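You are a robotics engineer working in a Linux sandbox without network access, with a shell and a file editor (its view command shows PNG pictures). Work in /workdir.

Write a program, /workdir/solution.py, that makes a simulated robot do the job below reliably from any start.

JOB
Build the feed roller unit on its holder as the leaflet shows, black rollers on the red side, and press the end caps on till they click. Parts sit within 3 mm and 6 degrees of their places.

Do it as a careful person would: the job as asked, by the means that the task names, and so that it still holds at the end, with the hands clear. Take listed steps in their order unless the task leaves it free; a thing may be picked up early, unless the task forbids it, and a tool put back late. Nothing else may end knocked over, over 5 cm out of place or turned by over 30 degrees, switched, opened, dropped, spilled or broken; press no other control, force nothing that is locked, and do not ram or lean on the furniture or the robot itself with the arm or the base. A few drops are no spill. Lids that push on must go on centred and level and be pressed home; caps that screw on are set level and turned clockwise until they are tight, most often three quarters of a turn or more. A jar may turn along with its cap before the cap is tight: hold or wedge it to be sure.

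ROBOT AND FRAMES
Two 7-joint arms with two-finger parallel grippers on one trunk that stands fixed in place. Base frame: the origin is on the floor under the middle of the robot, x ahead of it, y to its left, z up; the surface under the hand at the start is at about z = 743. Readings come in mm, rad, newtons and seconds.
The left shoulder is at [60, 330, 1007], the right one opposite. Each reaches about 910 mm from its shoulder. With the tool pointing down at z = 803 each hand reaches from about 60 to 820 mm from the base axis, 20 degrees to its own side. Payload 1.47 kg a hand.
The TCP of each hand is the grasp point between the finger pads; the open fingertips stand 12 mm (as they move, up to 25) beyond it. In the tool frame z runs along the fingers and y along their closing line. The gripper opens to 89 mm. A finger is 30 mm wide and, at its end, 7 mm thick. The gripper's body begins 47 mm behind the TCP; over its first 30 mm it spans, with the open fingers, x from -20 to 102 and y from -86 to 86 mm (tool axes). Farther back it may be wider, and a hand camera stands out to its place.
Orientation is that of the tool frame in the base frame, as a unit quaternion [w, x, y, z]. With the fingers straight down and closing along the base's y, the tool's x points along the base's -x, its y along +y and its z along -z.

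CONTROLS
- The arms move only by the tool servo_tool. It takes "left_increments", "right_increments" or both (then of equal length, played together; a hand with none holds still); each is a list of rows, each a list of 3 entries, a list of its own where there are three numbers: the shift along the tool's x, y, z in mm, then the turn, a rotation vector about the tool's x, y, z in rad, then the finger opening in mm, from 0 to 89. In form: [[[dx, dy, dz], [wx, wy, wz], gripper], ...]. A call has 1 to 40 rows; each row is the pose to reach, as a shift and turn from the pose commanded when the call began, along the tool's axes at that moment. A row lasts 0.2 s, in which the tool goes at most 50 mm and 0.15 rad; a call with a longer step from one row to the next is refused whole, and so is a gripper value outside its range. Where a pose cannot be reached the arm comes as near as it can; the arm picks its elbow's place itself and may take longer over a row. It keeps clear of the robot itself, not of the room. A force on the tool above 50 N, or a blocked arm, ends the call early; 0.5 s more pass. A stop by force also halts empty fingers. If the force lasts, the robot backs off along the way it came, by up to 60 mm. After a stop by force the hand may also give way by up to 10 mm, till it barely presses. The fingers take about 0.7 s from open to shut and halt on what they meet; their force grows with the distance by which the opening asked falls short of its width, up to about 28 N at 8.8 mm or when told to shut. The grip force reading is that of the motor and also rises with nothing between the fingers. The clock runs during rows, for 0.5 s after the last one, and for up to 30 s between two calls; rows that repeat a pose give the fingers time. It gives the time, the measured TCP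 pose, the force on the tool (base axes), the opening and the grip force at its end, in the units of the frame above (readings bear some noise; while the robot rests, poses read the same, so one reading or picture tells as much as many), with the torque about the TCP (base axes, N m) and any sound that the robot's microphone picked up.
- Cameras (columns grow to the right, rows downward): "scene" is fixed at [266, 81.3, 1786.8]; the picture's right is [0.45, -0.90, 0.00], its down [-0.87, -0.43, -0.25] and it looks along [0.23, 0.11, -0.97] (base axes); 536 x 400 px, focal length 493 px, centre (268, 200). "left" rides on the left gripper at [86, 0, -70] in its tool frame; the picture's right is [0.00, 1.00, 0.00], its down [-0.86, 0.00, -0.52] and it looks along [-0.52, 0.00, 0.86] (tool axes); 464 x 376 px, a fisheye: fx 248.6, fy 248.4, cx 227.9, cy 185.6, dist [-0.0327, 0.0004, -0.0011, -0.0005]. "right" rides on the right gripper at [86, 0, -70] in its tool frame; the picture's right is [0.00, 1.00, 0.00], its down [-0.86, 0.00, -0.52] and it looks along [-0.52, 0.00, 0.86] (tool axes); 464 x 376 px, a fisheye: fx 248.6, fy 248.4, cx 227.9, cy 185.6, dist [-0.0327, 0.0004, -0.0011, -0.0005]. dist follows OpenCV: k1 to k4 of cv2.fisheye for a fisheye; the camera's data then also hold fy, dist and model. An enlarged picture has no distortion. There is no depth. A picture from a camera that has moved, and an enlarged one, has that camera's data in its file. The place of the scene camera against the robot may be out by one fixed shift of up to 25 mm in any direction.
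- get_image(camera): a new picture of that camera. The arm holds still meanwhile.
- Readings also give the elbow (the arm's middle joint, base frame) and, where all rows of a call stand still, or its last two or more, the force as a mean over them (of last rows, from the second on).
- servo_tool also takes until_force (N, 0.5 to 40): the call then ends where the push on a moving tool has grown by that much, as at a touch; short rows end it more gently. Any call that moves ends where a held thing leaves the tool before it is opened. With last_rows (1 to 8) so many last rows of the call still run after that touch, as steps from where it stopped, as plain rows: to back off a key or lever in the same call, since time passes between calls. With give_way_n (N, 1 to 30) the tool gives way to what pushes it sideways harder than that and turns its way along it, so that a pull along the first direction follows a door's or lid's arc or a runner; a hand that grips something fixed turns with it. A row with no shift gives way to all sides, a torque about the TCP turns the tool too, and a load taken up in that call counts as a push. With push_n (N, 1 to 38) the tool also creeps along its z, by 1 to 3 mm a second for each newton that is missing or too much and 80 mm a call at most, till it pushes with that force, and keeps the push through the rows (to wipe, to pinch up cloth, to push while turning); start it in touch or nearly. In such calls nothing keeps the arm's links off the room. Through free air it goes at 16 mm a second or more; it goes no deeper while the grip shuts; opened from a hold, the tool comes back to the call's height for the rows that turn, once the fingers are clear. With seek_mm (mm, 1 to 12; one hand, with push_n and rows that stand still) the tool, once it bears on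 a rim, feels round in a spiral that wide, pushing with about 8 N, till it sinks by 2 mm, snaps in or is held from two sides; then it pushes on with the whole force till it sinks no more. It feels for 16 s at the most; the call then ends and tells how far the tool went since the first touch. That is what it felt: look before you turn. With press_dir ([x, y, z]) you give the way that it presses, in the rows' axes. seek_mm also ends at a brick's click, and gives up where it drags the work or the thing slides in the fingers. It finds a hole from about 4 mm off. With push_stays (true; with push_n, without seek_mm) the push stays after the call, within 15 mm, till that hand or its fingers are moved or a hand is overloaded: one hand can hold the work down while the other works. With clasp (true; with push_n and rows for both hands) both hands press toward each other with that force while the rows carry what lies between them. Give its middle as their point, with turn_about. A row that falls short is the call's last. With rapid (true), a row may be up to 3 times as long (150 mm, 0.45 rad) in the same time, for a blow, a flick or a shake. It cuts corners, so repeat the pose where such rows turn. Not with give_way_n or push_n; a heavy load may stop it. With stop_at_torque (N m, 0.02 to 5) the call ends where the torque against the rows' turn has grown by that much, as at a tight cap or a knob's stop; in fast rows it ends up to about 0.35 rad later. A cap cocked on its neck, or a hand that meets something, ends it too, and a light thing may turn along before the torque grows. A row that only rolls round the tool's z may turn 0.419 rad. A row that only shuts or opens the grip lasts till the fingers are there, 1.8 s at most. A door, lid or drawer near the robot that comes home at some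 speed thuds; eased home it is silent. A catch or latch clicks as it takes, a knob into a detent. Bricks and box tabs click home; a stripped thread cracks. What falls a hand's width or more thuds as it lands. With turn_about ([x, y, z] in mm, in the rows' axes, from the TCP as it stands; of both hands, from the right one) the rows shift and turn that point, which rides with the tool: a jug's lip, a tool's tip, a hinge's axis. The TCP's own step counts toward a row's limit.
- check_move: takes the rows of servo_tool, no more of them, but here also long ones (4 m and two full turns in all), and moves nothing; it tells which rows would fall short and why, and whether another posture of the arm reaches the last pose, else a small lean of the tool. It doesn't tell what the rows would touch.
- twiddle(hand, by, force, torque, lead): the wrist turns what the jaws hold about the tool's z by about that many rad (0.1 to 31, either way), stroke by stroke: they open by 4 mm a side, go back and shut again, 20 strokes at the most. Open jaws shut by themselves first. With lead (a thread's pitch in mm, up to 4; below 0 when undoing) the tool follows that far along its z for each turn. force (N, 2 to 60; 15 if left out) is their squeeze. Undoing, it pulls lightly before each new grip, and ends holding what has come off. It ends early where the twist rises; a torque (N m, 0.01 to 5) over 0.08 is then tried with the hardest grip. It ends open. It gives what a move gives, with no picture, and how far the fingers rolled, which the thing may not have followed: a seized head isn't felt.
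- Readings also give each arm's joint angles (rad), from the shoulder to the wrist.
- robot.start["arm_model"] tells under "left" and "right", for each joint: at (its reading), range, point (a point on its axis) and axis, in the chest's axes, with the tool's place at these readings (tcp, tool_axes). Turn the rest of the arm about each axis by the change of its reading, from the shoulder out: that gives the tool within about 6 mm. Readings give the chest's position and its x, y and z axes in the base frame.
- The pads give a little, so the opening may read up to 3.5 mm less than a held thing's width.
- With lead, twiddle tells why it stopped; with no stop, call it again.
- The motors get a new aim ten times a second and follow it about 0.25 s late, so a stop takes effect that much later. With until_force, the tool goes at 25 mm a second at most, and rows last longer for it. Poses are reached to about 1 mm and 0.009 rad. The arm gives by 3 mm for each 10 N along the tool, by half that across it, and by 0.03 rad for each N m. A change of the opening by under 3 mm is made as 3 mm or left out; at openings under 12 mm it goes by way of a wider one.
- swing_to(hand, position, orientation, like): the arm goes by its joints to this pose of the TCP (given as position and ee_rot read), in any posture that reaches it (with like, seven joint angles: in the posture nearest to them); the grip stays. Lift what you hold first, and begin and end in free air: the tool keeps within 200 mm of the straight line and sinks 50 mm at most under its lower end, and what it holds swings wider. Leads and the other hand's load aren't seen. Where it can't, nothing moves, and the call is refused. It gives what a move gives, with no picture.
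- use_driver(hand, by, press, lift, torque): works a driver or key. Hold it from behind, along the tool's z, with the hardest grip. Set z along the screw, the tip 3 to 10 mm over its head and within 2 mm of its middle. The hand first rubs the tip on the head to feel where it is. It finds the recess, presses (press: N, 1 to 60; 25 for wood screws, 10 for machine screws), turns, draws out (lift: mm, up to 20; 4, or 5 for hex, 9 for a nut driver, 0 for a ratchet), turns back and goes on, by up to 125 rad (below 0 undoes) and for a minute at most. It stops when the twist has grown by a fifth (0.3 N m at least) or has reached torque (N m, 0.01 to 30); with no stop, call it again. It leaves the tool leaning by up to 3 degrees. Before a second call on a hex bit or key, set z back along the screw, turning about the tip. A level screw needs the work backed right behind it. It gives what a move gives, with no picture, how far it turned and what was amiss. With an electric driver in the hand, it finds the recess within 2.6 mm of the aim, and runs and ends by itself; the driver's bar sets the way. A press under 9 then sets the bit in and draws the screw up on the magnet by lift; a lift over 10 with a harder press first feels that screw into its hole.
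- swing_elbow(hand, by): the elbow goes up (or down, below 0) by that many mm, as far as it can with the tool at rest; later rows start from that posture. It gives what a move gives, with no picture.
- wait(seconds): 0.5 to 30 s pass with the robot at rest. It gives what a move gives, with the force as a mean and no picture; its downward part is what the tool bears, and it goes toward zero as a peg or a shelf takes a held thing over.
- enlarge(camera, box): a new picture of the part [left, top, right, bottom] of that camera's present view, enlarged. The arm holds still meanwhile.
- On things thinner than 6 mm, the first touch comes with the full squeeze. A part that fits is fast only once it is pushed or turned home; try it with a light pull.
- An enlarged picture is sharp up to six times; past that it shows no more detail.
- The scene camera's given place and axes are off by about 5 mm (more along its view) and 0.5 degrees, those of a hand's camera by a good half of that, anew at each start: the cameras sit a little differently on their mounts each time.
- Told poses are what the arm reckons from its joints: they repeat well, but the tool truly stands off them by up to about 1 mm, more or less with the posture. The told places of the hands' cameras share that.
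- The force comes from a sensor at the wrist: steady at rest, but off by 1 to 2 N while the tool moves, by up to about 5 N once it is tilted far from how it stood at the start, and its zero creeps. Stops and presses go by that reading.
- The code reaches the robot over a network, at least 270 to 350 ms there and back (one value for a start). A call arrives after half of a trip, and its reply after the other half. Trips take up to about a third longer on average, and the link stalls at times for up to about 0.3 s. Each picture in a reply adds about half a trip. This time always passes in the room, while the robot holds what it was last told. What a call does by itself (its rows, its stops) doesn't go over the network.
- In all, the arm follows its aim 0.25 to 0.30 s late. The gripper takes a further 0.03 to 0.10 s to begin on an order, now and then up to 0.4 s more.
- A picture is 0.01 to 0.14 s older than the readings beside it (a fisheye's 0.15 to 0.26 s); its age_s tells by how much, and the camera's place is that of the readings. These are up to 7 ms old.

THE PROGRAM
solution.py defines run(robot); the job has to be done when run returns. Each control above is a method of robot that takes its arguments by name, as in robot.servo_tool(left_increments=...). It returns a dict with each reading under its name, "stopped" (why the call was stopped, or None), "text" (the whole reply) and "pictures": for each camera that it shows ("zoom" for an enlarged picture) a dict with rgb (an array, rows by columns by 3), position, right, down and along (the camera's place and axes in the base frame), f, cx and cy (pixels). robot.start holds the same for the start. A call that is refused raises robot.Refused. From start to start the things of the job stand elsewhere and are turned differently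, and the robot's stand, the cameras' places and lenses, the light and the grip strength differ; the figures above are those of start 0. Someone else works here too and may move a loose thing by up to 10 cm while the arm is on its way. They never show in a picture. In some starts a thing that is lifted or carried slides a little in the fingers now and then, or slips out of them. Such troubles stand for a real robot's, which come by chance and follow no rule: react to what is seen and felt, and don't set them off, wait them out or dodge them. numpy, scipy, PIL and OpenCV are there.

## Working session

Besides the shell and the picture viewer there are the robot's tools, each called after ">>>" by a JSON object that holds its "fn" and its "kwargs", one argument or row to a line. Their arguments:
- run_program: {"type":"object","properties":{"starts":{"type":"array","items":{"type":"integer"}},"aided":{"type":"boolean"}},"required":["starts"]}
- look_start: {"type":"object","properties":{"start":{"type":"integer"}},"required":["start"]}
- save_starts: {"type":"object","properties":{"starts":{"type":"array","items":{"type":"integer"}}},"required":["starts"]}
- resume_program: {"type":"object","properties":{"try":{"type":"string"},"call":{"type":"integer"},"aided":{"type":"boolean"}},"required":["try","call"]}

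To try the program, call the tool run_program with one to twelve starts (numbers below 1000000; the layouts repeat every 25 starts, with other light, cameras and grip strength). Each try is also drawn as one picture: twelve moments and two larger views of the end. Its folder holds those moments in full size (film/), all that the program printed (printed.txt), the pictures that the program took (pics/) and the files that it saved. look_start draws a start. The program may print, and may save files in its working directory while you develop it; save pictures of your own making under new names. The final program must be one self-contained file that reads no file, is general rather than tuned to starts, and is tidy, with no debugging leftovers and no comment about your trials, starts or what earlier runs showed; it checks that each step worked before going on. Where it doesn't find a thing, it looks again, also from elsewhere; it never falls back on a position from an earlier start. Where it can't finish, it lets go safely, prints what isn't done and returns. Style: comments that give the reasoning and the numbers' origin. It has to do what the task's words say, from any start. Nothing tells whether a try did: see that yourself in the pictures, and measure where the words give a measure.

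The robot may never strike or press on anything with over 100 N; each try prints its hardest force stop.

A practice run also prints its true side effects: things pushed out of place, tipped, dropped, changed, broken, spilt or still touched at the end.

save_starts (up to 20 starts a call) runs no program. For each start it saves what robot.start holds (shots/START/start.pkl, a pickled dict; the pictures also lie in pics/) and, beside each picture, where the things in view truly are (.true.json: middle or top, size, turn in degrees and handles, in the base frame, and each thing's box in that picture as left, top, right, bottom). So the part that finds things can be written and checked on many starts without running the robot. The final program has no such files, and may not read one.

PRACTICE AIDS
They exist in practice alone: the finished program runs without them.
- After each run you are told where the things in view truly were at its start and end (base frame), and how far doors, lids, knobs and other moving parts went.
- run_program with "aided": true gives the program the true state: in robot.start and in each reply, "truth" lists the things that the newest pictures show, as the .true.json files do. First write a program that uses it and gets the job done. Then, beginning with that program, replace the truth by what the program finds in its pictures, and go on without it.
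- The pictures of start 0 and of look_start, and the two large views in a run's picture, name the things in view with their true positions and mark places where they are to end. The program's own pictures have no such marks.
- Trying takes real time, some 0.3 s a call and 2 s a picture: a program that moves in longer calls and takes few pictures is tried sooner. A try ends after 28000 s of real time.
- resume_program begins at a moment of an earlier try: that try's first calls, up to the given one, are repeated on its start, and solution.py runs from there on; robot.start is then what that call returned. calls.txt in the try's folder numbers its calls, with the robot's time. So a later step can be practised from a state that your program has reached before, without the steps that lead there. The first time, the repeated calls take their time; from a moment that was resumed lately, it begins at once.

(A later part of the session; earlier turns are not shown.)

```bash
cd /workdir && cat src/f_plan.py
```

```text
# --------------------------------------------------------------------------------------
# Planning
# --------------------------------------------------------------------------------------

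LEANS = np.radians([0, 7, 14, 21, 28, 35, 42])
MAT_GAP = 1.2  # the fingertips keep this far from the mat: a little more than the arm's error
AWKWARD = 7.0  # a plan that costs more is not worth it: the part is moved to a free spot first


class Hold:
    """How a part lies in the hand: its origin in the tool frame, and the lean at which it is upright."""

    def __init__(self, kind, origin, lean, cost=0.0):
        self.kind, self.origin, self.lean, self.cost = kind, origin, lean, cost
        self.pose = Pose(origin, tool_pose([0, 0, 0, 0, lean]).R.T)
        self.narrowest = self.width = kind.width

    def stance(self, point, azimuth, tilt=0.0):
        """The stance that has the part at a point, with its top tilted ahead by that much."""
        return stance_for(point, self.origin, azimuth, wrap(self.lean - tilt))

    def stances(self, pose, holder):
        """A plate or a lying part is held across its width; others from any side, square to the holder among them."""
        kind, tilt = self.kind, pose.tilt()
        if on_side(tilt):
            ends = [(pose.p, pose.R[:, 2])]
            if kind not in (CAP, SHAFT):  # the others are alike at both ends
                ends.append((pose([0, 0, kind.height]), -pose.R[:, 2]))
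            return [self.stance(foot, heading(side * axis), side * tilt) for foot, axis in ends for side in (1, -1)]
        count, axes = (2, pose.R) if kind is PLATE else (24, holder.R)
        return [self.stance(pose.p, heading(axes[:, 0]) + 2 * np.pi * i / count, tilt) for i in range(count)]

    def box(self):
        """The held part as one more box of the hand."""
        half = self.kind.length / 2
        corners = self.pose([(x, 0, z) for x in (-half, half) for z in (0, self.kind.height)])
        low, high = corners.min(0), corners.max(0)
        return np.array([low[0], high[0], 0, self.width / 2, low[2], high[2]])


class Pinch(Hold):
    """A hold just to move a fallen part as it lies: at any `skew` to its axis, and `offset` mm off its middle."""

    def __init__(self, kind, tilt, lean, skew, offset):
        self.narrowest = min(kind.width, kind.height)
        # The part's middle has to lie 2 mm inside the fingertips' edge.
        point = on_fingertips(self.narrowest, lean, axis_depth(kind, tilt) - 2 / np.cos(lean), offset, kind.is_rod)
        stance = stance_for(MAT_GAP * UP, point, skew, lean)
        self.pose = tool_pose(stance).inverse() * kind.resting(np.zeros(3), tilt)
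        self.kind, self.origin, self.lean, self.skew = kind, self.pose.p, lean, skew
        end_on = abs(self.pose.R[1, 2])
        across = np.sqrt(max(1 - end_on ** 2, 0))
        self.width = kind.width * across + kind.height * end_on
        self.cost = 5 + hold_cost(lean, offset, kind.is_rod) + 5 * across * end_on

    def stances(self, pose, holder):
        return [self.stance(pose.p, heading(pose.R[:, 1]) - np.pi / 2 + self.skew)]


def on_fingertips(opening, lean, rise, offset, is_long):
    """A point of the tool frame, level with the fingertips' lower corner and `offset` mm off their middle.

    A leaning fingertip's edge slopes, so the point moves toward that corner till the edge is at most `rise` above it.
    """
    side, covered = np.copysign(1, lean), rise / max(abs(np.tan(lean)), 1e-3)
    along = min(15, covered) + offset if is_long else min(15 + offset, covered)
    return [-15 * side, 0, finger_length(opening)] + side * along * tool_pose([0, 0, 0, 0, lean]).R[0]


def hold_cost(lean, offset, is_long):
    """Costs count in units of 10 degrees of lean."""
    return abs(np.degrees(lean)) / 10 + abs(offset) / (20 if is_long else 6)


def grasp(kind, lean, offset):
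    """The hold on an upright part that stands `offset` mm off the fingers' middle."""
    if kind.is_rod:
        point = np.array([offset, 0, finger_length(kind.width) - 12])
    else:
        point = on_fingertips(kind.width, lean, kind.height / 4, offset, kind is PLATE)
    up = tool_pose([0, 0, 0, 0, lean]).R[2]
    return Hold(kind, point - GRIP_HEIGHT[kind] * up, lean, hold_cost(lean, offset, kind is PLATE))


def shallow_grasp(kind, lean, offset):
    """A hold by the top third of an upright part: from beside the holder, the hand can then lean off the build."""
    point = on_fingertips(kind.width, lean, kind.height * 2 / 3 - MAT_GAP, offset, kind is PLATE)
    up = tool_pose([0, 0, 0, 0, lean]).R[2]
    return Hold(kind, point - MAT_GAP * up, lean, 8 + hold_cost(lean, offset, kind is PLATE))


def axis_depth(kind, tilt):
    """How far the fingertips can reach below a fallen part's middle."""
    return (kind.width if on_side(tilt) else kind.height) / 2 - MAT_GAP


def turning_holds(kind, tilt):
    """Holds on a fallen part from which the hand can tilt it a quarter turn toward upright.

    Between leans of -33 and 57 degrees the camera and the hand's back clear the mat by 16 mm. A rod lifts
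    the hand higher, and is turned toward the camera, which must see its foot.
    """
    found = []
    for lean in np.radians([45, 57, 33] if kind.is_rod else [57, -33]):
        # The part's middle lies only 2 to 5 mm inside the fingertips' edge, so that it has not far
        # to drop when, after the turn, their other corner meets the mat.
        depth, slope = axis_depth(kind, tilt), abs(np.sin(lean))
        along = min((depth - 2 * np.cos(lean)) / slope, 15)
        inside = min((depth - along * slope) / np.cos(lean), 5)
        point = np.array([np.copysign(15 - along, -lean), 0, finger_length(kind.width) - inside])
        upright = wrap(lean - np.copysign(tilt, lean))
        axis = tool_pose([0, 0, 0, 0, upright]).R[2]
        height, cost = (GRIP_HEIGHT[kind], 10.0) if kind.is_rod else (kind.height / 2, 0.0)
        found.append(Hold(kind, point - height * axis, upright, cost))
    return found


def relay_holds(thing):
    """Ways to take a thing for a move on the mat, by the tilt that it has when it is set down."""
    kind, leans = thing.kind, np.r_[LEANS, -LEANS[1:5]]
    # By the very edge of the fingers, a part can be taken even from right beside the holder.
    offsets = (0, -20, 20, -40, 40, -55, 55, -66, 66) if kind is PLATE else (0, -6, 6, -9, 9, -12, 12)
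    tilt, skews = round(thing.pose.tilt() * 2 / np.pi) * np.pi / 2, np.radians(np.arange(0, 360, 15))
    if not tilt:
        return {tilt: [grasp(kind, lean, offset) for lean in leans for offset in offsets]
                + [shallow_grasp(kind, lean / 2, offset) for lean in leans for offset in offsets]}
    if kind.is_rod:
        offsets, skews = np.linspace(-1, 1, 7) * (kind.height / 2 - 15), (0, np.pi)
    pinches = [Pinch(kind, tilt, lean, skew, offset) for lean in leans for skew in skews for offset in offsets]
    return {tilt: pinches} if kind.is_rod else {tilt - np.pi / 2: turning_holds(kind, tilt), tilt: pinches}


class Option:
    """One way to take a part or to leave it. `fall` is how far it slides by itself once let go."""

    def __init__(self, cost, stance=None, opening=None, fall=0.0):
        self.cost, self.stance, self.opening, self.fall = cost, stance, opening, fall


def cheapest(options):
    return min(options, key=lambda option: option.cost, default=Option(np.inf))


def by_cost(options):
    return sorted(options, key=lambda option: option.cost)


class Plan:
    def __init__(self, arm, thing, hold, take, leave):
        self.arm, self.thing, self.hold, self.take, self.leave = arm, thing, hold, take, leave
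        self.cost = hold.cost + take.cost + leave.cost


def strain(arm, stance):
    """The cost of a stance that is twisted, far out, cramped against the shoulder, or bent up at the wrist."""
    twist, slack = abs(wrap(stance[3] - arm.outward(stance))), arm.slack(stance)
    return ((twist / 2.2) ** 4 + 5 * (twist > EASY_TWIST) + max(50 - slack, 0) / 25 + (500 - slack) / 600
            + max(slack - CRAMPED, 0) / 15 + 5 * max(-arm.bend(stance), 0))


def sighting_stance(arm, stance, seat):
    """Above the seat and aside, so that the camera sees past the held part to where it is to go."""
    above = raised(stance, seat.travel + (90 if seat.kind is PILLAR else 30))  # the rollers would hide a pillar
    if not seat.kind.is_rod:
        ahead, aside, _ = turn_z(stance[3]).T
        above[:3] += 35 * np.copysign(1, aside @ (arm.shoulder - stance[:3])) * aside - 40 * ahead
    return above


class Scene:
    """What stands where, and how a hand gets about between it."""

    def __init__(self):
        self.table = 743.0  # as told, to some 10 mm, until the holder has been measured
        self.holder = None
        self.fixed = []  # the holder, the leaflet and what is built
        self.loose = []
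        self.failed = []

    def stock(self, kind):
        return sorted((thing for thing in self.loose if thing.kind is kind), key=lambda thing: -thing.support)

    def is_on_bench(self, point):
        """Rules out the next bench's parts and the holder's bolts, which look like spacers."""
        x, y, _ = np.abs(self.holder.local(point))
        return x < 510 and y < 275 and not (x < 97 and y < 12)

    def is_ours(self, thing, picture):
        """Rules out also the leaflet's drawings, a rod's rims and what is built."""
        if not self.is_on_bench(thing.pose.p) or np.all(np.abs(self.holder.local(thing.pose.p)[:2]) < [75, 40]):
            return False
        top = thing.pose([0, 0, thing.kind.height])
        sight = unit(picture.eye.p - top) if picture else UP
        screens = [other.bulk() for other in self.fixed if other.kind is not HOLDER]
        screens += [other.bulk() for other in self.loose if other.kind.is_rod and thing.kind is STEEL]
        return all((np.linalg.norm(np.cross(b[:, :3] - top, sight), axis=1) - b[:, 3]).min() > 7 for b in screens)

    def hidden(self, points, eye):
        """Which of these points lie behind the holder or a rack."""
        along = points[:, None] + unit(eye - points)[:, None] * np.arange(2, 90, 2)[:, None]
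        blocks = [thing for thing in self.fixed + self.loose if thing.kind in (HOLDER, RACK)]
        sizes = [np.array([b.kind.length / 2, b.kind.width / 2, b.kind.height]) for b in blocks]
        return np.any([(np.abs(b.pose.local(along)) < size).all(2).any(1) for b, size in zip(blocks, sizes)], 0)

    def note(self, seen):
        """Adds a thing, or keeps the better of two views of it. Glare bleaches, so a view with colour is better."""
        for thing in self.loose:
            alike = thing.kind is seen.kind or {thing.kind, seen.kind} in ALIKE_IN_GLARE
            if alike and np.linalg.norm(thing.pose.p - seen.pose.p) < 0.7 * thing.kind.width:
                best = max(thing, seen, key=lambda view: ("gold" in view.kind.colours, view.support))
                thing.kind, thing.pose, thing.support = best.kind, best.pose, best.support
                return
        self.loose.append(seen)

    def grudge(self, stance):
        """The extra cost of a stance that has failed before, so that a new try differs from the last."""
        return sum(2.0 for other in self.failed if np.linalg.norm(other[:3] - stance[:3]) < 2.5
                   and np.abs(wrap(other[3:] - stance[3:])).max() < 0.1)

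    def obstacles(self, without=None):
        return np.vstack([np.zeros((0, 4))] + [t.bulk() for t in self.fixed + self.loose if t is not without])

    def room(self, thing):
        """The gap between a thing and the others, as seen from above."""
        bulk = thing.bulk()
        return (cKDTree(self.obstacles(thing)[:, :2]).query(bulk[:, :2])[0] - bulk[:, 3]).min()

    @staticmethod
    def clearance(arm, stance, boxes, obstacles):
        """The least gap between the obstacles and the hand's boxes or the forearm (65 mm in radius)."""
        if not len(obstacles):
            return np.inf
        wrist = arm.wrist(stance)
        back, offsets = unit(arm.shoulder - wrist), obstacles[:, :3] - wrist
        along = np.clip(offsets @ back, 0, 200)
        gaps = np.linalg.norm(offsets - along[:, None] * back, axis=1) - 65
        near = np.linalg.norm(obstacles[:, :2] - stance[:2], axis=1) < 260
        points = tool_pose(stance).local(obstacles[near, :3])[:, None]
        points[..., 1] = np.abs(points[..., 1])
        outside = np.maximum(np.maximum(boxes[:, 0::2] - points, points - boxes[:, 1::2]), 0)
        gaps[near] = np.minimum(gaps[near], np.linalg.norm(outside, axis=2).min(1, initial=np.inf))
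        return (gaps - obstacles[:, 3]).min()

    def clears_mat(self, stance):
        """Whether the hand behind the fingers stays 8 mm over the mat, or over the fingertips that meet it first."""
        boxes, up = hand_boxes(16, 16), tool_pose(stance).R[2]
        lows = stance[2] + np.minimum(boxes[:, 0::2] * up, boxes[:, 1::2] * up).sum(1)
        return lows[2:].min() > min(self.table, lows[0]) + 8

    def at_mat(self, arm, hold, pose, obstacles):
        """The best way for a hand to get at a part with that pose on the mat or in its rack."""
        options, width, lift = [], hold.width, 60 if hold.kind.is_rod else 30
        for stance in hold.stances(pose, self.holder):
            if self.clears_mat(stance) and arm.reaches(stance, 6) and arm.reaches(raised(stance, lift), 4):
                for play in (22, 10):
                    gap = self.clearance(arm, stance, hand_boxes(width, width + play), obstacles)
                    if gap > 0.8:
                        cost = strain(arm, stance) + self.grudge(stance) + 12 / min(gap, 20) - 0.6 + (22 - play) / 12
                        options.append(Option(cost, stance, width + play))
                    if gap > 20:
                        break
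        return cheapest(options)

    def at_seat(self, arm, hold, seat, obstacles):
        """The best way to bring a part to its seat: as far down as the hand can follow it."""
        pose, width, options = seat.pose(arm.holder), hold.kind.width, []
        obstacles = obstacles[obstacles[:, 2] > pose.p[2] + 1]
        boxes = hand_boxes(width, width + 8)
        boxes[:5, 2] = max(width / 2, 11)  # a shaft that runs through the part clears the fingers' insides
        for stance in hold.stances(pose, self.holder):
            if not (arm.reaches(stance) and arm.reaches(raised(stance, seat.travel + 20), 10)
                    and arm.slack(sighting_stance(arm, stance, seat)) > 0):
                continue
            # Rods have to be led all the way; other parts till they are well on the shaft.
            for fall in np.arange(0, 1 if hold.kind.is_rod else max(seat.travel - hold.kind.height - 12, 1), 4):
                gap = self.clearance(arm, raised(stance, fall), boxes, obstacles)
                if gap > 4:
                    cost = strain(arm, raised(stance, seat.travel)) + self.grudge(stance) + fall / 20 + 3 / min(gap, 8)
                    options.append(Option(cost, stance, width + 8, fall))
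                    break
        return cheapest(options)

    def plan(self, arms, things, seat):
        """The cheapest way for one hand to bring one of these things to the seat."""
        best, everything, things = Option(np.inf), self.obstacles(), [thing for thing in things if not thing.propped]
        others = [self.obstacles(thing) for thing in things]
        offsets = (0, -6, 6) if seat.kind is PILLAR else (0,)
        ways = [grasp(seat.kind, lean, offset) for lean in LEANS for offset in offsets]
        # A rod hardly stands on its own, so a fallen one goes straight from the mat into its hole.
        for hold in by_cost(ways + turning_holds(seat.kind, np.pi / 2) if seat.kind.is_rod else ways):
            for arm in arms:
                if things and hold.cost + 0.5 < best.cost:
                    take, thing = min(((self.at_mat(arm, hold, t.pose, o), t) for t, o in zip(things, others)),
                                      key=lambda pair: pair[0].cost)
                    if hold.cost + take.cost < best.cost:
                        best = cheapest([best, Plan(arm, thing, hold, take, self.at_seat(arm, hold, seat, everything))])
        return best

    def awkward(self, arms, seats):
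        """Rehearses the build and gives the things that no hand could fetch well when their turn comes."""
        later, things = copy(self), []
        for seat in seats:
            stock = [thing for thing in later.loose if thing.kind is seat.kind]
            if stock:
                plan = later.plan(arms, stock, seat)
                used = plan.thing if np.isfinite(plan.cost) else stock[0]
                things += [used] * int(plan.cost > AWKWARD and not seat.kind.is_rod)
                later.loose = [thing for thing in later.loose if thing is not used]
            later.fixed = later.fixed + [Thing(seat.kind, seat.pose(self.holder))]
        return things

    def free_spots(self, kind, tilt=0.0):
        """Some poses on the mat with room around them, those that both arms reach well first.

        They keep 80 mm from the table's front edge, and better 160, in case the part rolls.
        """
        obstacles, spots = cKDTree(self.obstacles()[:, :2]), []
        for x in np.arange(-300, 301, 20):
            for y in np.arange(-100, 181, 20):
                for quarter in range(4 if on_side(tilt) else 1):
                    pose = self.holder * kind.resting([x, y, -HOLDER_HEIGHT], tilt, quarter * np.pi / 2)
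                    room = obstacles.query(pose(kind.bulk[:, :3])[:, :2])[0].min()
                    if room > 25:
                        cost = np.hypot(pose.p[0] - 500, pose.p[1]) - 5 * min(room, 60) + 1.5 * max(y - 100, 0)
                        spots.append((cost, pose))
        return [pose for _, pose in sorted(spots, key=lambda spot: spot[0])][:400 if on_side(tilt) else 100:5]

    def plan_relay(self, arms, thing, seat):
        """A way to bring a thing to a free spot: when it has fallen over, or no one hand can take it to its seat."""
        best, kind, obstacles = Option(np.inf), thing.kind, self.obstacles(thing)
        for tilt, ways in relay_holds(thing).items():
            spots = self.free_spots(kind, tilt)
            if tilt:  # it has yet to be turned from there
                turners = [(arm, hold) for arm in arms for hold in turning_holds(kind, tilt)
                           if not kind.is_rod or np.isfinite(self.at_seat(arm, hold, seat, obstacles).cost)]
                spots = [spot for spot in spots if any(self.at_mat(*t, spot, obstacles).cost < 2 for t in turners)]
            for hold in by_cost(ways):
                for arm in arms:
                    take = self.at_mat(arm, hold, thing.pose, obstacles) if hold.cost + 0.5 < best.cost else best
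                    if hold.cost + take.cost < best.cost:
                        leaves = (self.at_mat(arm, hold, spot, obstacles) for spot in spots)
                        leave = next((option for option in leaves if option.cost < 2), Option(np.inf))
                        best = cheapest([best, Plan(arm, thing, hold, take, leave)])
        return best

    def plan_tipping(self, arms, plate):
        """A way for the open fingers to straddle a plate on its long edge, together with the place where it is to lie."""
        obstacles, plans = self.obstacles(plate), []
        for side in (1, -1):
            bed = PLATE.resting(plate.middle + side * 16 * plate.pose.R[:, 2], 0, heading(plate.pose.R[:, 0]))
            crowding = Option(40 / max(cKDTree(obstacles[:, :2]).query(bed(PLATE.bulk[:, :3])[:, :2])[0].min(), 4))
            for lean in LEANS:
                # Pushed at its top 4 mm, it tips rather than slides.
                point = on_fingertips(PLATE.width, lean, 0, 0, True) - 9 * tool_pose([0, 0, 0, 0, lean]).R[2]
                hold = Hold(PLATE, point, lean, hold_cost(lean, 0, True))
                hold.width = 48
                plans += [Plan(arm, plate, hold, self.at_mat(arm, hold, bed, obstacles), crowding) for arm in arms]
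        return cheapest(plans)

    def route(self, arm, start, goal, boxes):
        """Up, across and down, as low as keeps 25 mm from everything."""
        obstacles, routes = self.obstacles(), []
        lowest = max(start[2], goal[2])
        for height in np.arange(lowest, max(self.table + 400, lowest + 1), 20):
            up, over = raised(start, height - start[2]), raised(goal, height - goal[2])
            gap = min(self.clearance(arm, s, boxes, obstacles) for s in arm.path([up, over], 20))
            # Straight up from where a hand may stand is free, unless the arm's reach bends the way.
            for end, top in ((start, up), (goal, over)):
                bent = [s for s in arm.path([end, top], 20) if np.linalg.norm(s[:2] - end[:2]) > 3]
                gap = min([gap] + [3 * self.clearance(arm, s, boxes, obstacles) for s in bent])
            routes.append((gap, [up, over, goal]))
            if gap >= 25:
                break
        return max(routes, key=lambda route: route[0])[1]

    def low_route(self, arm, start, goal, boxes):
        """A route that is high only where it must be: a part that slips out from up there may bounce off the table."""
        obstacles, (up, over, _) = self.obstacles(), self.route(arm, start, goal, boxes)
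        if abs(goal[4] - start[4]) > 0.5:  # a part that is turned on its way needs the height
            return [up, over, goal]

        def lowest(leg):
            heights = [up[2]]
            for height in np.arange(up[2] - 15, min(start[2] + 15, goal[2]), -15):
                stances = arm.path([raised(halt, height - up[2]) for halt in leg], 20)
                if any(self.clearance(arm, stance, boxes, obstacles) < 25 for stance in stances):
                    break
                heights.append(height)
            return heights[-1]

        halts = np.linspace(up, over, int(2 + np.linalg.norm(over[:3] - up[:3]) / 40))
        heights = [lowest(leg) for leg in zip(halts, halts[1:])]
        halts[:, 2] = np.maximum([start[2]] + heights, heights + [goal[2]])
        corners = np.r_[True, np.abs(np.diff(halts[:, 2], 2)) > 0.1, True]
        return [*halts[corners], goal]
```

```bash
cd /workdir && cat src/g_look.py
```

```text
# --------------------------------------------------------------------------------------
# Looking about
# --------------------------------------------------------------------------------------

CONFIRMED = 0.35  # in a close view a part's outline has over half support, and bare mat next to none
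# Seen from straight above, a lamp may glare on the mat. Further rounds of scans look from this far aside.
SLANTS = (0, 170, -170)


class Bench:
    """Keeps the scene up to date and moves the hands through it, one at a time."""

    def __init__(self, robot):
        self.cell = Cell(robot)
        self.arms = self.cell.arms
        self.scene = Scene()
        self.latest = None  # the loose part that is being worked on

    def park(self, arm):
        """Takes a hand beside the work, out of the other arm's way, and straightens a wound-up arm."""
        rest = np.array([430.0, 600.0 * arm.sign, self.scene.table + 280, 0.6 * arm.sign, 0.0])
        wound_up = arm.wound_up()
        if np.linalg.norm(arm.pose.p - rest[:3]) > 30:
            arm.move(*self.scene.route(arm, arm.stance, rest, arm.boxes()))
        if wound_up or arm.wound_up():
            print('UNWIND', arm.side, arm.reading('joint angles'))  # dev
            arm.unwind(rest)

    def travel(self, arm, goal, hold=None):
        for other in self.arms:
            if other is not arm or (arm.wound_up() and not hold):
                self.park(other)
        if hold:
            route = self.scene.low_route(arm, arm.stance, arm.unwound(goal), np.vstack([arm.boxes(), hold.box()]))
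        else:
            route = self.scene.route(arm, arm.stance, arm.unwound(goal), arm.boxes())
        if not arm.move(*route, settle=1):
            raise Trouble(f"the {arm.side} hand was stopped on its way ({self.cell.readings['stopped']})")

    def view(self, arm, point, height, azimuth, lean):
        """The stance that has the camera `height` above the table and the point well ahead of the fingers."""
        sight = tool_pose([0, 0, 0, azimuth, lean]).R @ unit(np.array([-0.42, 0, 1]))
        eye = point + sight * (self.scene.table + height - point[2]) / sight[2]
        return stance_for(eye, arm.told_mount.p, azimuth, lean)

    def look_down(self, point, slant=0):
        """Brings the nearer hand's camera over a point or `slant` mm aside, high enough to see 185 mm around it."""
        arm = min(self.arms, key=lambda a: np.linalg.norm(point - a.shoulder))
        above = np.r_[point[:2], self.scene.table + 380]
        stances = [stance_for(above + slant * turn_z(azimuth)[:, 1], arm.told_mount.p, azimuth, 0.25)
                   for azimuth in arm.outward(above) - arm.sign * np.array([0, 0.8, 1.6])]
        arm.opening = 89.0
        self.travel(arm, min(stances, key=lambda stance: strain(arm, stance)))
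        return arm

    def holder_pictures(self):
        yield from (Picture(data) for data in self.cell.robot.start["pictures"].values())
        for y in (0, 250, -250):
            yield self.look_down(np.array([520, y, self.scene.table])).snapshot()

    def find_holder(self):
        for picture in self.holder_pictures():
            pose, support = holder_in(picture, self.scene.table + HOLDER_HEIGHT)
            if support > 0.85:
                self.scene.holder = pose
                return
        raise Trouble("the holder was not found")

    def calibrate(self, arm):
        """Looks at the holder from six sides to learn the camera's true mount and the holder's true place."""
        holder, views = self.scene.holder, []
        for lift in (0, 50):
            for side, lean, height in ((-2, 0, 290), (-1.2, 0.6, 300), (0, 0, 290), (0, 0.7, 380), (1.2, 0.6, 300),
                                       (2, 0, 290)):
                azimuth = arm.outward(holder.p) + arm.sign * side
                stances = [self.view(arm, holder.p, height + lift, azimuth, share * lean) for share in (1, 0.75, 0.5)]
                self.travel(arm, next((s for s in stances if arm.slack(s) < CRAMPED), stances[-1]))
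                picture = arm.zoom(holder(HOLDER_CORNERS), 20)
                pose, support = holder_in(picture, holder.p[2])
                if support > 0.8:
                    views.append((picture, pose))
            if len(views) >= 5:
                arm.mount, arm.holder, miss = calibrate(*zip(*views))
                print('CAL', arm.side, len(views), arm.mount.p, arm.holder.p, round(miss, 2))  # dev
                if miss < 0.6:
                    self.scene.holder, self.scene.table = arm.holder, arm.holder.p[2] - HOLDER_HEIGHT
                    return
        raise Trouble(f"the {arm.side} camera's views of the holder do not agree")

    def scan(self, point, slant=0):
        """Notes what stands within some 140 mm of a point of the mat. Gives the arm that looked and its pictures."""
        scene, arm = self.scene, self.look_down(point, slant)
        tiles = [arm.zoom(point + scene.holder.R @ [x, y, 0], 115) for x in (-72, 72) for y in (-65, 65)]
        for tile in tiles:
            for thing in detect(tile, ON_THE_MAT, tile.on_plane(tile.size / 2, scene.table * UP), 140):
                if scene.is_ours(thing, tile):
                    scene.note(thing)
        return arm, tiles

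    def examine(self, arm, kind, ends, known, least):
        """Takes a close look at a patch. Gives the part that it is, if that has the least support."""
        size, length = max(kind.length, kind.height), np.linalg.norm(ends[1] - ends[0])
        TAG[0] = 'stray ' + kind.name  # dev
        picture = arm.zoom(ends, max(size - length, kind.width / 2) + 14)
        thing = explain(picture, kind, ends, known)
        print('STRAY', kind.name, self.scene.holder.local(ends.mean(0)) + 26 * UP, [round(t.support, 2) for t in EXPLAINED]); SHOW(kind.shape, thing.pose, picture); REC[-1].update(ends=ends, known=[(t.kind.name, t.pose.p, t.pose.R) for t in known], support=thing.support)  # dev
        return thing if thing.support > least and self.scene.is_on_bench(thing.middle) else None

    def find_strays(self, point, slant, kind, least):
        """Scans around a point for a lost part, however it lies, by examining each new patch of its colour."""
        scene, before, spots, found = self.scene, list(self.scene.loose), [], []
        for thing in before:  # it may have pushed other things, so what was seen earlier counts for less
            thing.support *= 0.7
        arm, tiles = self.scan(point, slant)
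        known = scene.fixed + [thing for thing in scene.loose if thing.kind is not kind or thing in before]
        known.append(Thing(STICKER, scene.holder * Pose(LABEL)))
        patches = [ends for tile in tiles for ends in strays(tile, kind, known, scene.table)]
        # Of the overlapping tiles' views of a patch, the longest is the one that is not cut off.
        for ends in sorted(patches, key=lambda ends: -np.linalg.norm(ends[1] - ends[0])):
            if scene.is_on_bench(ends.mean(0)) and all(np.linalg.norm(ends.mean(0) - spot) > 10 for spot in spots):
                spots.append(ends.mean(0))
                found += filter(None, [self.examine(arm, kind, ends, known + found, least)])
        for thing in found:
            if kind is PLATE or not thing.stands:
                # Only from right above does a part that is propped up show where it is.
                long_way = thing.pose.R @ ([kind.length, 0, 0] if kind is PLATE else [0, 0, kind.height])
                spot = thing.middle - UP * (kind.width if on_side(thing.pose.tilt()) else kind.height) / 2
                ends = spot + np.outer([-0.5, 0.5], long_way * [1, 1, 0])
                thing = self.examine(self.look_down(spot), kind, ends, known, least)
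            if thing:
                scene.loose = [other for other in scene.loose
                               if other in known or np.linalg.norm(other.middle - thing.middle) > kind.width]
                thing.propped = (kind is PLATE or (kind.is_rod and not thing.stands)) and scene.room(thing) < 5
                scene.loose.append(thing)

    def places(self, slant=0):
        """Places for scans of the whole mat: 400 mm to each side of the holder, and 260 before and behind it.

        They shift a little from round to round, so that a picture's edge does not cut the same part again.
        """
        return [self.scene.holder([x - slant / 5, y - slant / 5, -HOLDER_HEIGHT])
                for x, y in ((290, 130), (290, -130), (0, -130), (0, 130), (-290, 130), (-290, -130))]

    def find_rods(self):
        """Looks at each rack from the side, where a shaft's tip and a pillar's stand well apart."""
        for rack in self.scene.stock(RACK):
            across = rack.pose.R[:, 1]
            arm = self.look_down(rack.pose.p - 80 * np.copysign(1, across[0]) * across)
            TAG[0] = 'rack'  # dev
            picture = arm.zoom(rack.pose([0, 0, RACK.height]), 85)
            rack.pose, rack.support = locate(picture, RACK.shape, [rack.pose], SLIDE_AND_TURN, 20)
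            SHOW(RACK.shape, rack.pose, picture); print('RACK', round(rack.support, 2))  # dev
            if rack.support < 0.5:
                self.scene.loose.remove(rack)
                continue
            for foot in rack.pose([(x, 0, RACK_FLOOR) for x in (-RACK_X, RACK_X)]):
                TAG[0] = 'rod'  # dev
                picture = arm.zoom([foot + PILLAR.height * UP, foot + SHAFT.height * UP], 22)
                rod = max((Thing(kind, *locate(picture, kind.top_shape, [Pose(foot)], SLIDE, 8))
                           for kind in (SHAFT, PILLAR)), key=lambda thing: thing.support)
                print('ROD', rod.kind.name, rod.pose.p - foot, round(rod.support, 2)); SHOW(rod.kind.top_shape, rod.pose, picture)  # dev
                if rod.support > 0.5:  # the other rod's flanks alone give up to 0.43
                    self.scene.note(rod)

    def search(self, kind, count, near):
        """Looks till `count` parts of a kind are known: near a point, then all over the mat.

        The last round accepts a poorer match, as that of a part which lies across another.
        """
        scene, near = self.scene, np.r_[near[:2], self.scene.table]
        if kind.is_rod and len(scene.stock(kind)) < count:
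            self.find_rods()
        for slant, least in [(slant, 0.3) for slant in SLANTS] + [(0, 0.2)]:
            for place in [near] + sorted(self.places(slant), key=lambda place: np.linalg.norm(place - near)):
                if len(scene.stock(kind)) >= count:
                    return
                racks = scene.stock(RACK)
                self.find_strays(place, slant, kind, least)
                if kind.is_rod and len(scene.stock(RACK)) > len(racks):
                    self.find_rods()

    def confirm(self, arm, thing):
        """Measures a loose part afresh from close by, unless it is hidden from there or seen at too flat an angle."""
        kind, self.latest = thing.kind, thing
        if thing.propped or (kind.is_rod and not thing.stands):
            return  # the look from right above has told more than an outline would
        outline = (kind.top_shape if thing.stands else kind.shape)(thing.pose.local(arm.eye.p))
        points = thing.pose(outline[:, :3])
        shown = ~self.scene.hidden(points, arm.eye.p)
        if shown.mean() < 0.2 or unit(arm.eye.p - points.mean(0))[2] < 0.55:
            return
        TAG[0] = 'pick ' + kind.name + ('' if thing.stands else ' fallen')  # dev
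        picture = arm.zoom(points, 15)
        pose, support = locate(picture, lambda _eye: outline[shown], [thing.pose], SLIDE_AND_TURN, 8, slack=3)
        print('  look', pose.p, pose.p - thing.pose.p, round(support, 2)); SHOW(lambda _eye: outline[shown], pose, picture)  # dev
        if support > CONFIRMED:
            thing.pose, thing.support = pose, support
        elif thing.stands:  # the flanks of a lying part may mirror the mat too well to be seen
            self.scene.loose.remove(thing)
            raise Trouble(f"the {kind.name} is not where it was")

    def survey(self):
        scene = self.scene
        pictures = [self.scan(place)[0].snapshot() for place in self.places()]
        scene.fixed.append(Thing(LEAFLET, find_leaflet(pictures, scene.holder)))
        scene.loose = [thing for thing in scene.loose if scene.is_ours(thing, None)]
        for slant in SLANTS[1:]:
            for place in self.places(slant):
                if any(len(scene.stock(kind)) < kind.count for kind in ON_THE_MAT):
                    self.scan(place, slant)
        print('SURVEY', [(t.kind.name[:7], t.pose.p[:2].round().tolist(), round(t.support, 2)) for t in scene.loose])  # dev
        # If more are seen than the kit has, one is a chance match, such as a shaft's end. That won't bear a new look.
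        for thing in sorted(scene.loose, key=lambda thing: thing.support):
            if len(scene.stock(thing.kind)) > thing.kind.count and thing.kind is not RACK:
                with suppress(Trouble):
                    self.confirm(self.look_down(thing.pose.p), thing)
        scene.loose = [thing for kind in ON_THE_MAT for thing in scene.stock(kind)[:kind.count]]
        self.find_rods()

    def set_up(self):
        scene = self.scene = Scene()
        self.find_holder()
        for arm in self.arms[::-1]:
            self.calibrate(arm)
        scene.fixed.append(Thing(HOLDER, scene.holder.moved(-HOLDER_HEIGHT * UP)))
        self.survey()
```

```bash
cd /workdir && cat src/h_job.py
```

```text
# --------------------------------------------------------------------------------------
# The job
# --------------------------------------------------------------------------------------

TOUCH = 5.0  # N: well over the force sensor's error while the tool moves
# Where a part catches, it is tried this far ahead and aside; a hand camera is least sure of "ahead".
FEELERS = [(0, 0), (1.7, 0), (-1.7, 0), (0, 1.7), (0, -1.7), (3.4, 0), (-3.4, 0)]


def headroom(thing):
    """How far a hand has to rise from its grip on a part for its fingertips to be well over it."""
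    return 25 + (thing.kind.height - GRIP_HEIGHT[thing.kind] if thing.stands else thing.kind.width)


class Job(Bench):
    def __init__(self, robot):
        super().__init__(robot)
        self.seats = leaflet_seats()  # those that are still to be filled
        self.carried = None  # the plan of the part that is in a hand

    def settle(self, arm, stance, goal):
        """Makes sure that the arm gets to a stance close by, on its way to a goal."""
        for _ in range(2):
            if not arm.is_at(arm.within_reach(stance)):
                arm.move(stance, settle=1)
        if not arm.is_at(arm.within_reach(stance)):
            self.scene.failed.append(goal)
            raise Trouble(f"the {arm.side} arm fell short")

    def reach(self, arm, stance, goal, hold=None):
        self.travel(arm, stance, hold)
        self.settle(arm, stance, goal)

    def take(self, plan):
        """Picks a part up. Someone may move it meanwhile, so the hand looks twice on its way down."""
        arm, thing, scene = plan.arm, plan.thing, self.scene
        kind, stance, above, planned = thing.kind, plan.take.stance, headroom(thing), thing.pose
        arm.opening = plan.take.opening
        for approach, height in ((self.reach, above + (40 if kind.is_rod else 100)), (self.settle, above)):
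            approach(arm, raised(stance, height), stance)
            self.confirm(arm, thing)
            change, (*place, azimuth, lean) = thing.pose * planned.inverse(), plan.take.stance
            stance = np.r_[change(place), azimuth + heading(change.R[:, 0]), lean]
        arm.move(raised(stance, above - 5))
        arm.move(stance, step=4, settle=1, until_force=TOUCH)
        if arm.is_at(stance):
            arm.grip(0)
        scene.loose.remove(thing)
        if not arm.holds(plan.hold):
            scene.failed.append(stance)
            arm.grip(plan.take.opening)
            arm.rise(above)
            raise Trouble(f"the fingers did not get hold of the {kind.name}")
        self.carried = plan
        if not thing.stands:
            arm.rise(80)  # room for the turn
        else:
            arm.rise(30 if kind.is_rod else 12, step=6)
        self.check_grip()

    def check_grip(self):
        if not self.carried.arm.holds(self.carried.hold):
            raise Slip(f"the {self.carried.thing.kind.name} slipped out of the fingers")

    def measure_hold(self):
        """Sees how the carried part really lies in the fingers. Tells whether that is about as it was thought to."""
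        self.check_grip()
        arm, hold, tool = self.carried.arm, self.carried.hold, self.carried.arm.pose
        kind, guess = hold.kind, tool * hold.pose
        ahead, aside, up = guess.R.T
        # Between the pads a part can slide ahead or down, and swing about the point where they press.
        pivot = GRIP_HEIGHT[kind] * up
        swing = np.r_[np.cross(pivot, aside), aside]
        freedom = shifts(0.5, aside) + shifts(0.5 if kind.is_rod else 2, ahead, up) + [0.1 * swing]
        TAG[0] = 'held ' + kind.name  # dev
        picture = arm.zoom(guess([[0, 0, 0], [0, 0, min(kind.height, 30)]]), kind.length / 2 + 12)
        pose, support = locate(picture, kind.held_shape, [guess], freedom, 2, slack=4)
        if support < 0.7:
            guesses = [guess.moved(-down * up).nudged(angle * swing)
                       for down in (0, 2.5, 5) for angle in np.linspace(-0.3, 0.3, 31 if kind.is_rod else 9)]
            pose, support = max((pose, support), locate(picture, kind.held_shape, guesses, freedom,
                                                        3 if kind.is_rod else 8, slack=3, tries=5), key=lambda r: r[1])
        sight = unit(picture.eye.p - pose.p)
        if kind.is_rod and sight[2] > 0.8 and sight @ ahead > 0.1:
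            # From above, a rod that has slid down looks like one that has swung ahead. But it leans in its rack
            # by only 2 mm at the foot, and it does not swing while it hangs, so more than that is a slide.
            foot = picture.on_plane(picture.project(pose.p), guess.p, ahead)
            if 2.6 / (sight @ ahead) < (guess.p - foot) @ up < 25:
                pose = Pose(foot, guess.R)
        print('  held', guess.local(pose.p), np.degrees(pose.R[:, 2] @ ahead).round(1), round(support, 2))  # dev
        SHOW(kind.held_shape, pose, picture); REC[-1]['guess'] = (guess.p, guess.R)  # dev
        if support < CONFIRMED:
            raise Trouble(f"the {kind.name} cannot be made out between the fingers")
        seen = tool.inverse() * pose
        self.carried.hold = Hold(kind, seen.p, np.arctan2(seen.R[0, 2], -seen.R[2, 2]))
        return np.linalg.norm(seen.p - hold.origin) < 3 and abs(self.carried.hold.lean - hold.lean) < 0.035

    def let_go(self, opening):
        self.carried.arm.grip(opening)
        self.carried = None

    def set_down(self, leave):
        """Puts the carried part on the mat."""
        plan, stance = self.carried, leave.stance
        arm, kind, stood = plan.arm, plan.thing.kind, plan.thing.stands
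        placed = Thing(kind, tool_pose(stance) * plan.hold.pose)
        self.reach(arm, raised(stance, 35), stance, plan.hold)
        if stood:
            with suppress(Trouble):
                self.measure_hold()
            stance = plan.hold.stance(placed.pose.p, stance[3])
        self.check_grip()
        # After a quarter turn, the fingertips come to the mat before the part does.
        tips = tool_pose(stance)([(x, 0, finger_length(plan.hold.narrowest)) for x in (-15, 15)])[:, 2].min()
        lowest = raised(stance, max(-1.5, self.scene.table + MAT_GAP - tips))
        arm.move(raised(lowest, 10))
        arm.move(lowest, step=2, until_force=TOUCH)
        self.let_go(leave.opening)
        self.latest = placed
        arm.rise(headroom(placed))
        if stood and not kind.is_rod:
            self.scene.loose.append(placed)
        else:  # it may have rolled or toppled
            self.find_again(placed)

    def find_again(self, thing):
        """Looks for a part that has got away. Tells whether all that are needed of its kind are now known."""
        needed = sum(seat.kind is thing.kind for seat in self.seats)
        self.search(thing.kind, needed, thing.middle)
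        return len(self.scene.stock(thing.kind)) >= needed

    def relay(self, thing):
        """Moves a part to a free spot, and tells whether a hand could."""
        if thing.stands:  # room may be tight, so it is first measured from right above
            self.confirm(self.look_down(thing.pose.p), thing)
        plan = self.scene.plan_relay(self.arms, thing, self.seats[0])
        print('RELAY', thing.kind.name, *([plan.arm.side, plan.hold.origin, plan.take.stance, plan.leave.stance] if np.isfinite(plan.cost) else []), round(plan.cost, 1))  # dev
        if np.isfinite(plan.cost):
            self.take(plan)
            self.set_down(plan.leave)
        return np.isfinite(plan.cost)

    def make_room(self):
        """Moves the parts that stand awkwardly, while nothing is built that would be in the hand's way."""
        for thing in self.scene.awkward(self.arms, self.seats):
            self.relay(thing)

    def tip_over(self, plate):
        """Lays down a plate that stands on its long edge, and tells whether a hand could."""
        plan = self.scene.plan_tipping(self.arms, plate)
        print('TIP', round(plan.cost, 1))  # dev
        if np.isfinite(plan.cost):
            arm, stance = plan.arm, plan.take.stance
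            arm.opening = plan.take.opening
            self.reach(arm, raised(stance, 20), stance)
            self.scene.loose.remove(plate)
            if arm.move(stance, step=4, settle=1, until_force=TOUCH):
                arm.grip(18)  # the nearer finger pushes its top 13 mm aside, past the point of balance
                arm.grip(plan.take.opening)
            arm.rise(30)
            self.find_again(plate)
        return np.isfinite(plan.cost)

    def stand_up(self):
        """Stands fallen parts up, but for rods. A cap on its head takes two quarter turns, and may topple again."""
        for _ in range(8):
            fallen = [thing for thing in self.scene.loose if not (thing.stands or thing.kind.is_rod)]
            if not any(self.tip_over(thing) if thing.kind is PLATE and on_side(thing.pose.tilt()) else self.relay(thing)
                       for thing in fallen):
                return

    def sight(self, arm, seat):
        """Where the seat is, and the mouth above it, as this arm has them in its present posture."""
        TAG[0] = 'holder'  # dev
        picture = arm.zoom(arm.holder(HOLDER_CORNERS), 5)
        holder, support = fit([picture], holder_shape, arm.holder, shifts(1, *np.eye(3)))
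        print('  holder', holder.p - arm.holder.p, round(support, 2)); SHOW(holder_shape, holder, picture)  # dev
        if support < CONFIRMED:
            holder = arm.holder  # mostly hidden by now; it is bolted down
        end = seat.pose(holder).p
        if seat.kind.is_rod:
            return end, end + seat.travel * UP
        # A shaft has play in its hole, so its tip may stand a millimetre or two off.
        sways = []
        for x in [seat.x] if seat.x else [SHAFT_X, -SHAFT_X]:
            shaft = holder * Pose([x, 0, -HOLE_DEPTH])
            TAG[0] = 'tip'  # dev
            picture = arm.zoom(shaft([0, 0, SHAFT.height - 5]), 14)
            pose, support = locate(picture, SHAFT.top_shape, [shaft], SLIDE, 5, slack=3)
            print('  tip', pose.p - shaft.p, round(support, 2)); SHOW(SHAFT.top_shape, pose, picture)  # dev
            if support > CONFIRMED:
                sways.append(pose.p - shaft.p)
        if not sways:
            raise Trouble("the shaft's tip is not to be seen")
        return end, end + seat.travel * UP + np.mean(sways, 0)

    def feel_down(self, goal, step, force, feelers):
        """Lowers the carried part; where it catches, lifts it a little and tries beside. Tells whether it got there."""
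        arm = self.carried.arm
        for ahead, aside in feelers:
            target = goal + np.r_[turn_z(goal[3]) @ [ahead, aside, 0], 0, 0]
            if ahead or aside:
                arm.rise(3)
                arm.move(raised(target, arm.pose.p[2] - goal[2]))
            arm.move(target, step=step, until_force=force)
            self.check_grip()
            if arm.pose.p[2] < goal[2] + 2.5:
                return True
        return False

    def thread(self, seat, mouth, end, fall):
        """Leads the carried part onto its shaft or into its hole, till `fall` is left. Tells whether it went on."""
        arm = self.carried.arm
        arm.move(raised(mouth, arm.pose.p[2] - mouth[2]), raised(mouth, 9), settle=1)
        self.check_grip()
        arm.move(raised(mouth, 5), settle=1)
        self.check_grip()
        # 6 mm takes a rod or a cap past the chamfers, and 13 mm takes other parts past the shaft's thin tip.
        entered = raised(mouth, -6 if seat.kind.is_rod or seat.kind is CAP else -13)
        if not (arm.is_at(raised(mouth, 5)) and self.feel_down(entered, 1.5, TOUCH, FEELERS)):
            arm.rise(30, step=5)
            return False
        if seat.travel > 16:
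            self.feel_down(raised(end, max(fall, 3)), 3 if seat.kind.is_rod else 5, 2 * TOUCH, FEELERS[:5])
        if not fall:
            arm.move(raised(end, -1.5), step=1, until_force=TOUCH)
        print('  put left', round(arm.pose.p[2] - end[2], 1), 'planned', fall)  # dev
        return True

    def line_up(self, seat):
        """Brings the carried part over its seat. If it has shifted in the fingers, the hand's stance is chosen anew."""
        plan, scene = self.carried, self.scene
        for _ in range(4):
            leave = scene.at_seat(plan.arm, plan.hold, seat, scene.obstacles())
            if not np.isfinite(leave.cost):
                raise Trouble(f"the {seat.kind.name} has slid too far in the fingers")
            self.reach(plan.arm, sighting_stance(plan.arm, leave.stance, seat), leave.stance, plan.hold)
            if self.measure_hold():
                break
        return leave

    def put(self, seat):
        """Puts the carried part on. Tells whether the fingers had it till the end."""
        plan, arm = self.carried, self.carried.arm
        for _ in range(3):
            leave = self.line_up(seat)
            self.scene.failed.append(leave.stance)
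            end, mouth = (plan.hold.stance(point, leave.stance[3]) for point in self.sight(arm, seat))
            with suppress(Slip):  # a part that slips out on this last stretch may still end on its seat
                if not self.thread(seat, mouth, end, leave.fall):
                    print('AGAIN', seat.name)  # dev
                    continue
            led = arm.holds(plan.hold)
            self.let_go(leave.opening)
            self.latest = None
            arm.rise(arm.holder.p[2] + TIP_Z + 45 - arm.pose.p[2])
            return led
        raise Trouble(f"the {seat.kind.name} does not go on")

    def is_seated(self, arm, seat):
        """Looks from the side whether a part is on its seat, or else stuck on the way to it."""
        kind, home, heights = seat.kind, seat.pose(arm.holder), []
        arm.opening = 89.0
        for along in (0, np.copysign(60, seat.x)):
            eye = arm.holder([seat.x + along, 140, 255])
            stances = [stance_for(eye, arm.told_mount.p, heading(home.R[:, 0]) + a, 0) for a in (0, np.pi)]
            self.travel(arm, min(stances, key=lambda stance: strain(arm, stance)))
            for low in np.arange(0, seat.travel, 30):
                TAG[0] = 'inspect ' + seat.name[5:]  # dev
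                picture = arm.zoom(home([[0, 0, low], [0, 0, low + 30]]) + kind.height * UP, kind.length / 2 + 12)
                guesses = [home.moved(height * UP) for height in np.arange(low, low + 30, 3)]
                pose, support = locate(picture, kind.seated_shape, guesses, SLIDE, 2.5, slack=2.5)
                # The part lies on the line of sight that fits; of that line, take the point over the seat.
                ray = pose([0, 0, kind.height]) - picture.eye.p
                top = picture.eye.p + ray * ((home.p - picture.eye.p)[:2] @ ray[:2]) / (ray[:2] @ ray[:2])
                print('  seated', home.local(top) - kind.height * UP, round(support * has_right_colour(picture, Thing(kind, pose)), 2)); SHOW(kind.seated_shape, pose, picture)  # dev
                # A bush or the shaft's shoulder fits nearly as well as a small part does, so colour counts too.
                if support > 0.48 and has_right_colour(picture, Thing(kind, pose)):
                    heights.append(top[2] - kind.height - home.p[2])
                    # One view tells the height to 3 mm, and a cap stands 3 mm high till it is pressed.
                    if heights[-1] < (8 if kind is CAP else 5):
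                        return True
        if heights:
            raise GiveUp(f"the {kind.name} sticks {min(heights):.0f} mm above its seat")
        return False

    def press_cap(self, seat):
        """Presses a cap with the shut fingertips, harder and harder, till it clicks."""
        scene, tip = self.scene, finger_length(0)
        obstacles = scene.obstacles(scene.fixed[-1])
        # A leaning hand presses with its lower corner.
        points = [Hold(CAP, np.array([-14 if lean else 0, 0, tip]) - CAP.height * tool_pose([0, 0, 0, 0, lean]).R[2],
                       lean, 2 * np.degrees(lean) / 10) for lean in LEANS[:4]]
        plan = cheapest(Plan(arm, None, hold, Option(0), scene.at_seat(arm, hold, seat, obstacles))
                        for arm in self.arms for hold in points)
        if not np.isfinite(plan.cost):
            raise GiveUp("no hand can get over the cap")
        arm, home, clicks = plan.arm, plan.leave.stance, self.cell.clicks
        scene.failed.append(home)
        arm.opening = 0.0
        self.reach(arm, raised(home, 25), home)
        arm.move(raised(home, 7), settle=2)
        idle, mark = arm.reading("force"), arm.sent
        # The arm gives by 0.5 mm for each N, and sideways too, so each step aims at the cap's middle again.
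        # Push fits take up to 35 N, and a call stops at 50.
        for _ in range(14):
            force = (arm.reading("force") - idle)[2]
            if self.cell.clicks > clicks or force > 41 or arm.pose.p[2] < home[2] - 4:
                break
            arm.move(raised(home, arm.pose.p[2] - home[2] - (3.5 if force < 30 else 2)), step=1.5)
        print('  press', arm.side, round(force, 1), arm.pose.p - home[:3], self.cell.clicks - clicks)  # dev
        arm.retrace(mark)
        arm.rise(20)

    def bring(self, seat):
        """Fetches a part and puts it on. Gives the arm that did it, and whether it led the part till the end."""
        scene, kind = self.scene, seat.kind
        for moves in range(4):
            self.search(kind, 1, scene.holder.p)
            self.stand_up()
            stock = scene.stock(kind)
            if not stock:
                raise GiveUp(f"no {kind.name} is to be seen")
            plan = scene.plan(self.arms, stock, seat)
            possible = np.isfinite(plan.cost)
            if possible and (moves or kind.is_rod or plan.cost < AWKWARD + 3):
                break
            if moves == 3 or not any(self.relay(thing) for thing in ([plan.thing] if possible else stock)):
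                break
        if not possible:
            # Perhaps it was seen wrongly, so it is forgotten and looked for anew.
            scene.loose, self.latest = [thing for thing in scene.loose if thing is not stock[0]], stock[0]
            raise Trouble(f"no hand can get at the {kind.name}")
        print('SEAT', seat.name, plan.arm.side, plan.take.stance, plan.leave.stance, plan.leave.fall, round(plan.cost, 1), 't', self.cell.readings['clock'])  # dev
        self.take(plan)
        return plan.arm, self.put(seat)

    def empty_hand(self):
        """Sets down what a hand still holds: on a free spot, or else where it came from."""
        plan, scene = self.carried, self.scene
        for last_try in (False, False, True):
            if self.carried and plan.arm.holds(plan.hold):
                leave = cheapest(scene.at_mat(plan.arm, plan.hold, spot, scene.obstacles())
                                 for spot in scene.free_spots(plan.thing.kind))
                with suppress(Trouble):
                    self.set_down(plan.take if last_try or not np.isfinite(leave.cost) else leave)
        if self.carried:
            plan.thing.pose = plan.arm.pose * plan.hold.pose
            self.let_go(plan.take.opening)
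            print('LOST', plan.thing.kind.name, plan.thing.pose.p - scene.table * UP); TAG[0] = 'lost'; plan.arm.snapshot()  # dev

    def persist(self, step, *arguments):
        """Does a step. After a trouble it empties the hand, finds the part again and starts anew."""
        for _ in range(7):
            try:
                return step(*arguments)
            except Trouble as trouble:
                print(f"Trying again, since {trouble}.")
                with suppress(Trouble):
                    self.empty_hand()
                    if self.latest:
                        self.find_again(self.latest)
        raise GiveUp("a step failed again and again")

    def fill(self, seat):
        scene, part = self.scene, Thing(seat.kind, seat.pose(self.scene.holder))
        for _ in range(4):
            arm, led = self.persist(self.bring, seat)
            scene.fixed.append(part)
            if self.persist(self.is_seated, arm, seat):
                return
            print('UNSEEN', seat.name, led)  # dev
            if not self.persist(self.find_again, part):
                if not led:
                    raise GiveUp(f"the {seat.kind.name} slipped out and is nowhere to be seen")
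                return  # it was felt going on and lies nowhere else, so it is only hard to see
            scene.fixed.remove(part)
        raise GiveUp(f"the {seat.kind.name} does not stay on")

    def build(self):
        self.persist(self.set_up)
        with suppress(GiveUp):  # a part that cannot be moved now gets another try in its turn
            self.persist(self.make_room)
        while self.seats:
            seat, clicks = self.seats[0], self.cell.clicks
            self.fill(seat)
            if seat.kind is CAP:
                for _ in range(3):
                    if self.cell.clicks == clicks:
                        self.persist(self.press_cap, seat)
                if self.cell.clicks == clicks:
                    raise GiveUp("the cap does not click")
            self.seats.pop(0)


def run(robot):
    job = Job(robot)
    JOB.append(job)  # dev
    try:
        job.build()
        print("The feed roller unit is built, and both end caps clicked.")
    except GiveUp as reason:
        print(f"Stopped: {reason}. Not done: " + "; ".join(seat.name for seat in job.seats))
    for arm in job.arms:
        with suppress(Trouble):
            job.park(arm)
```

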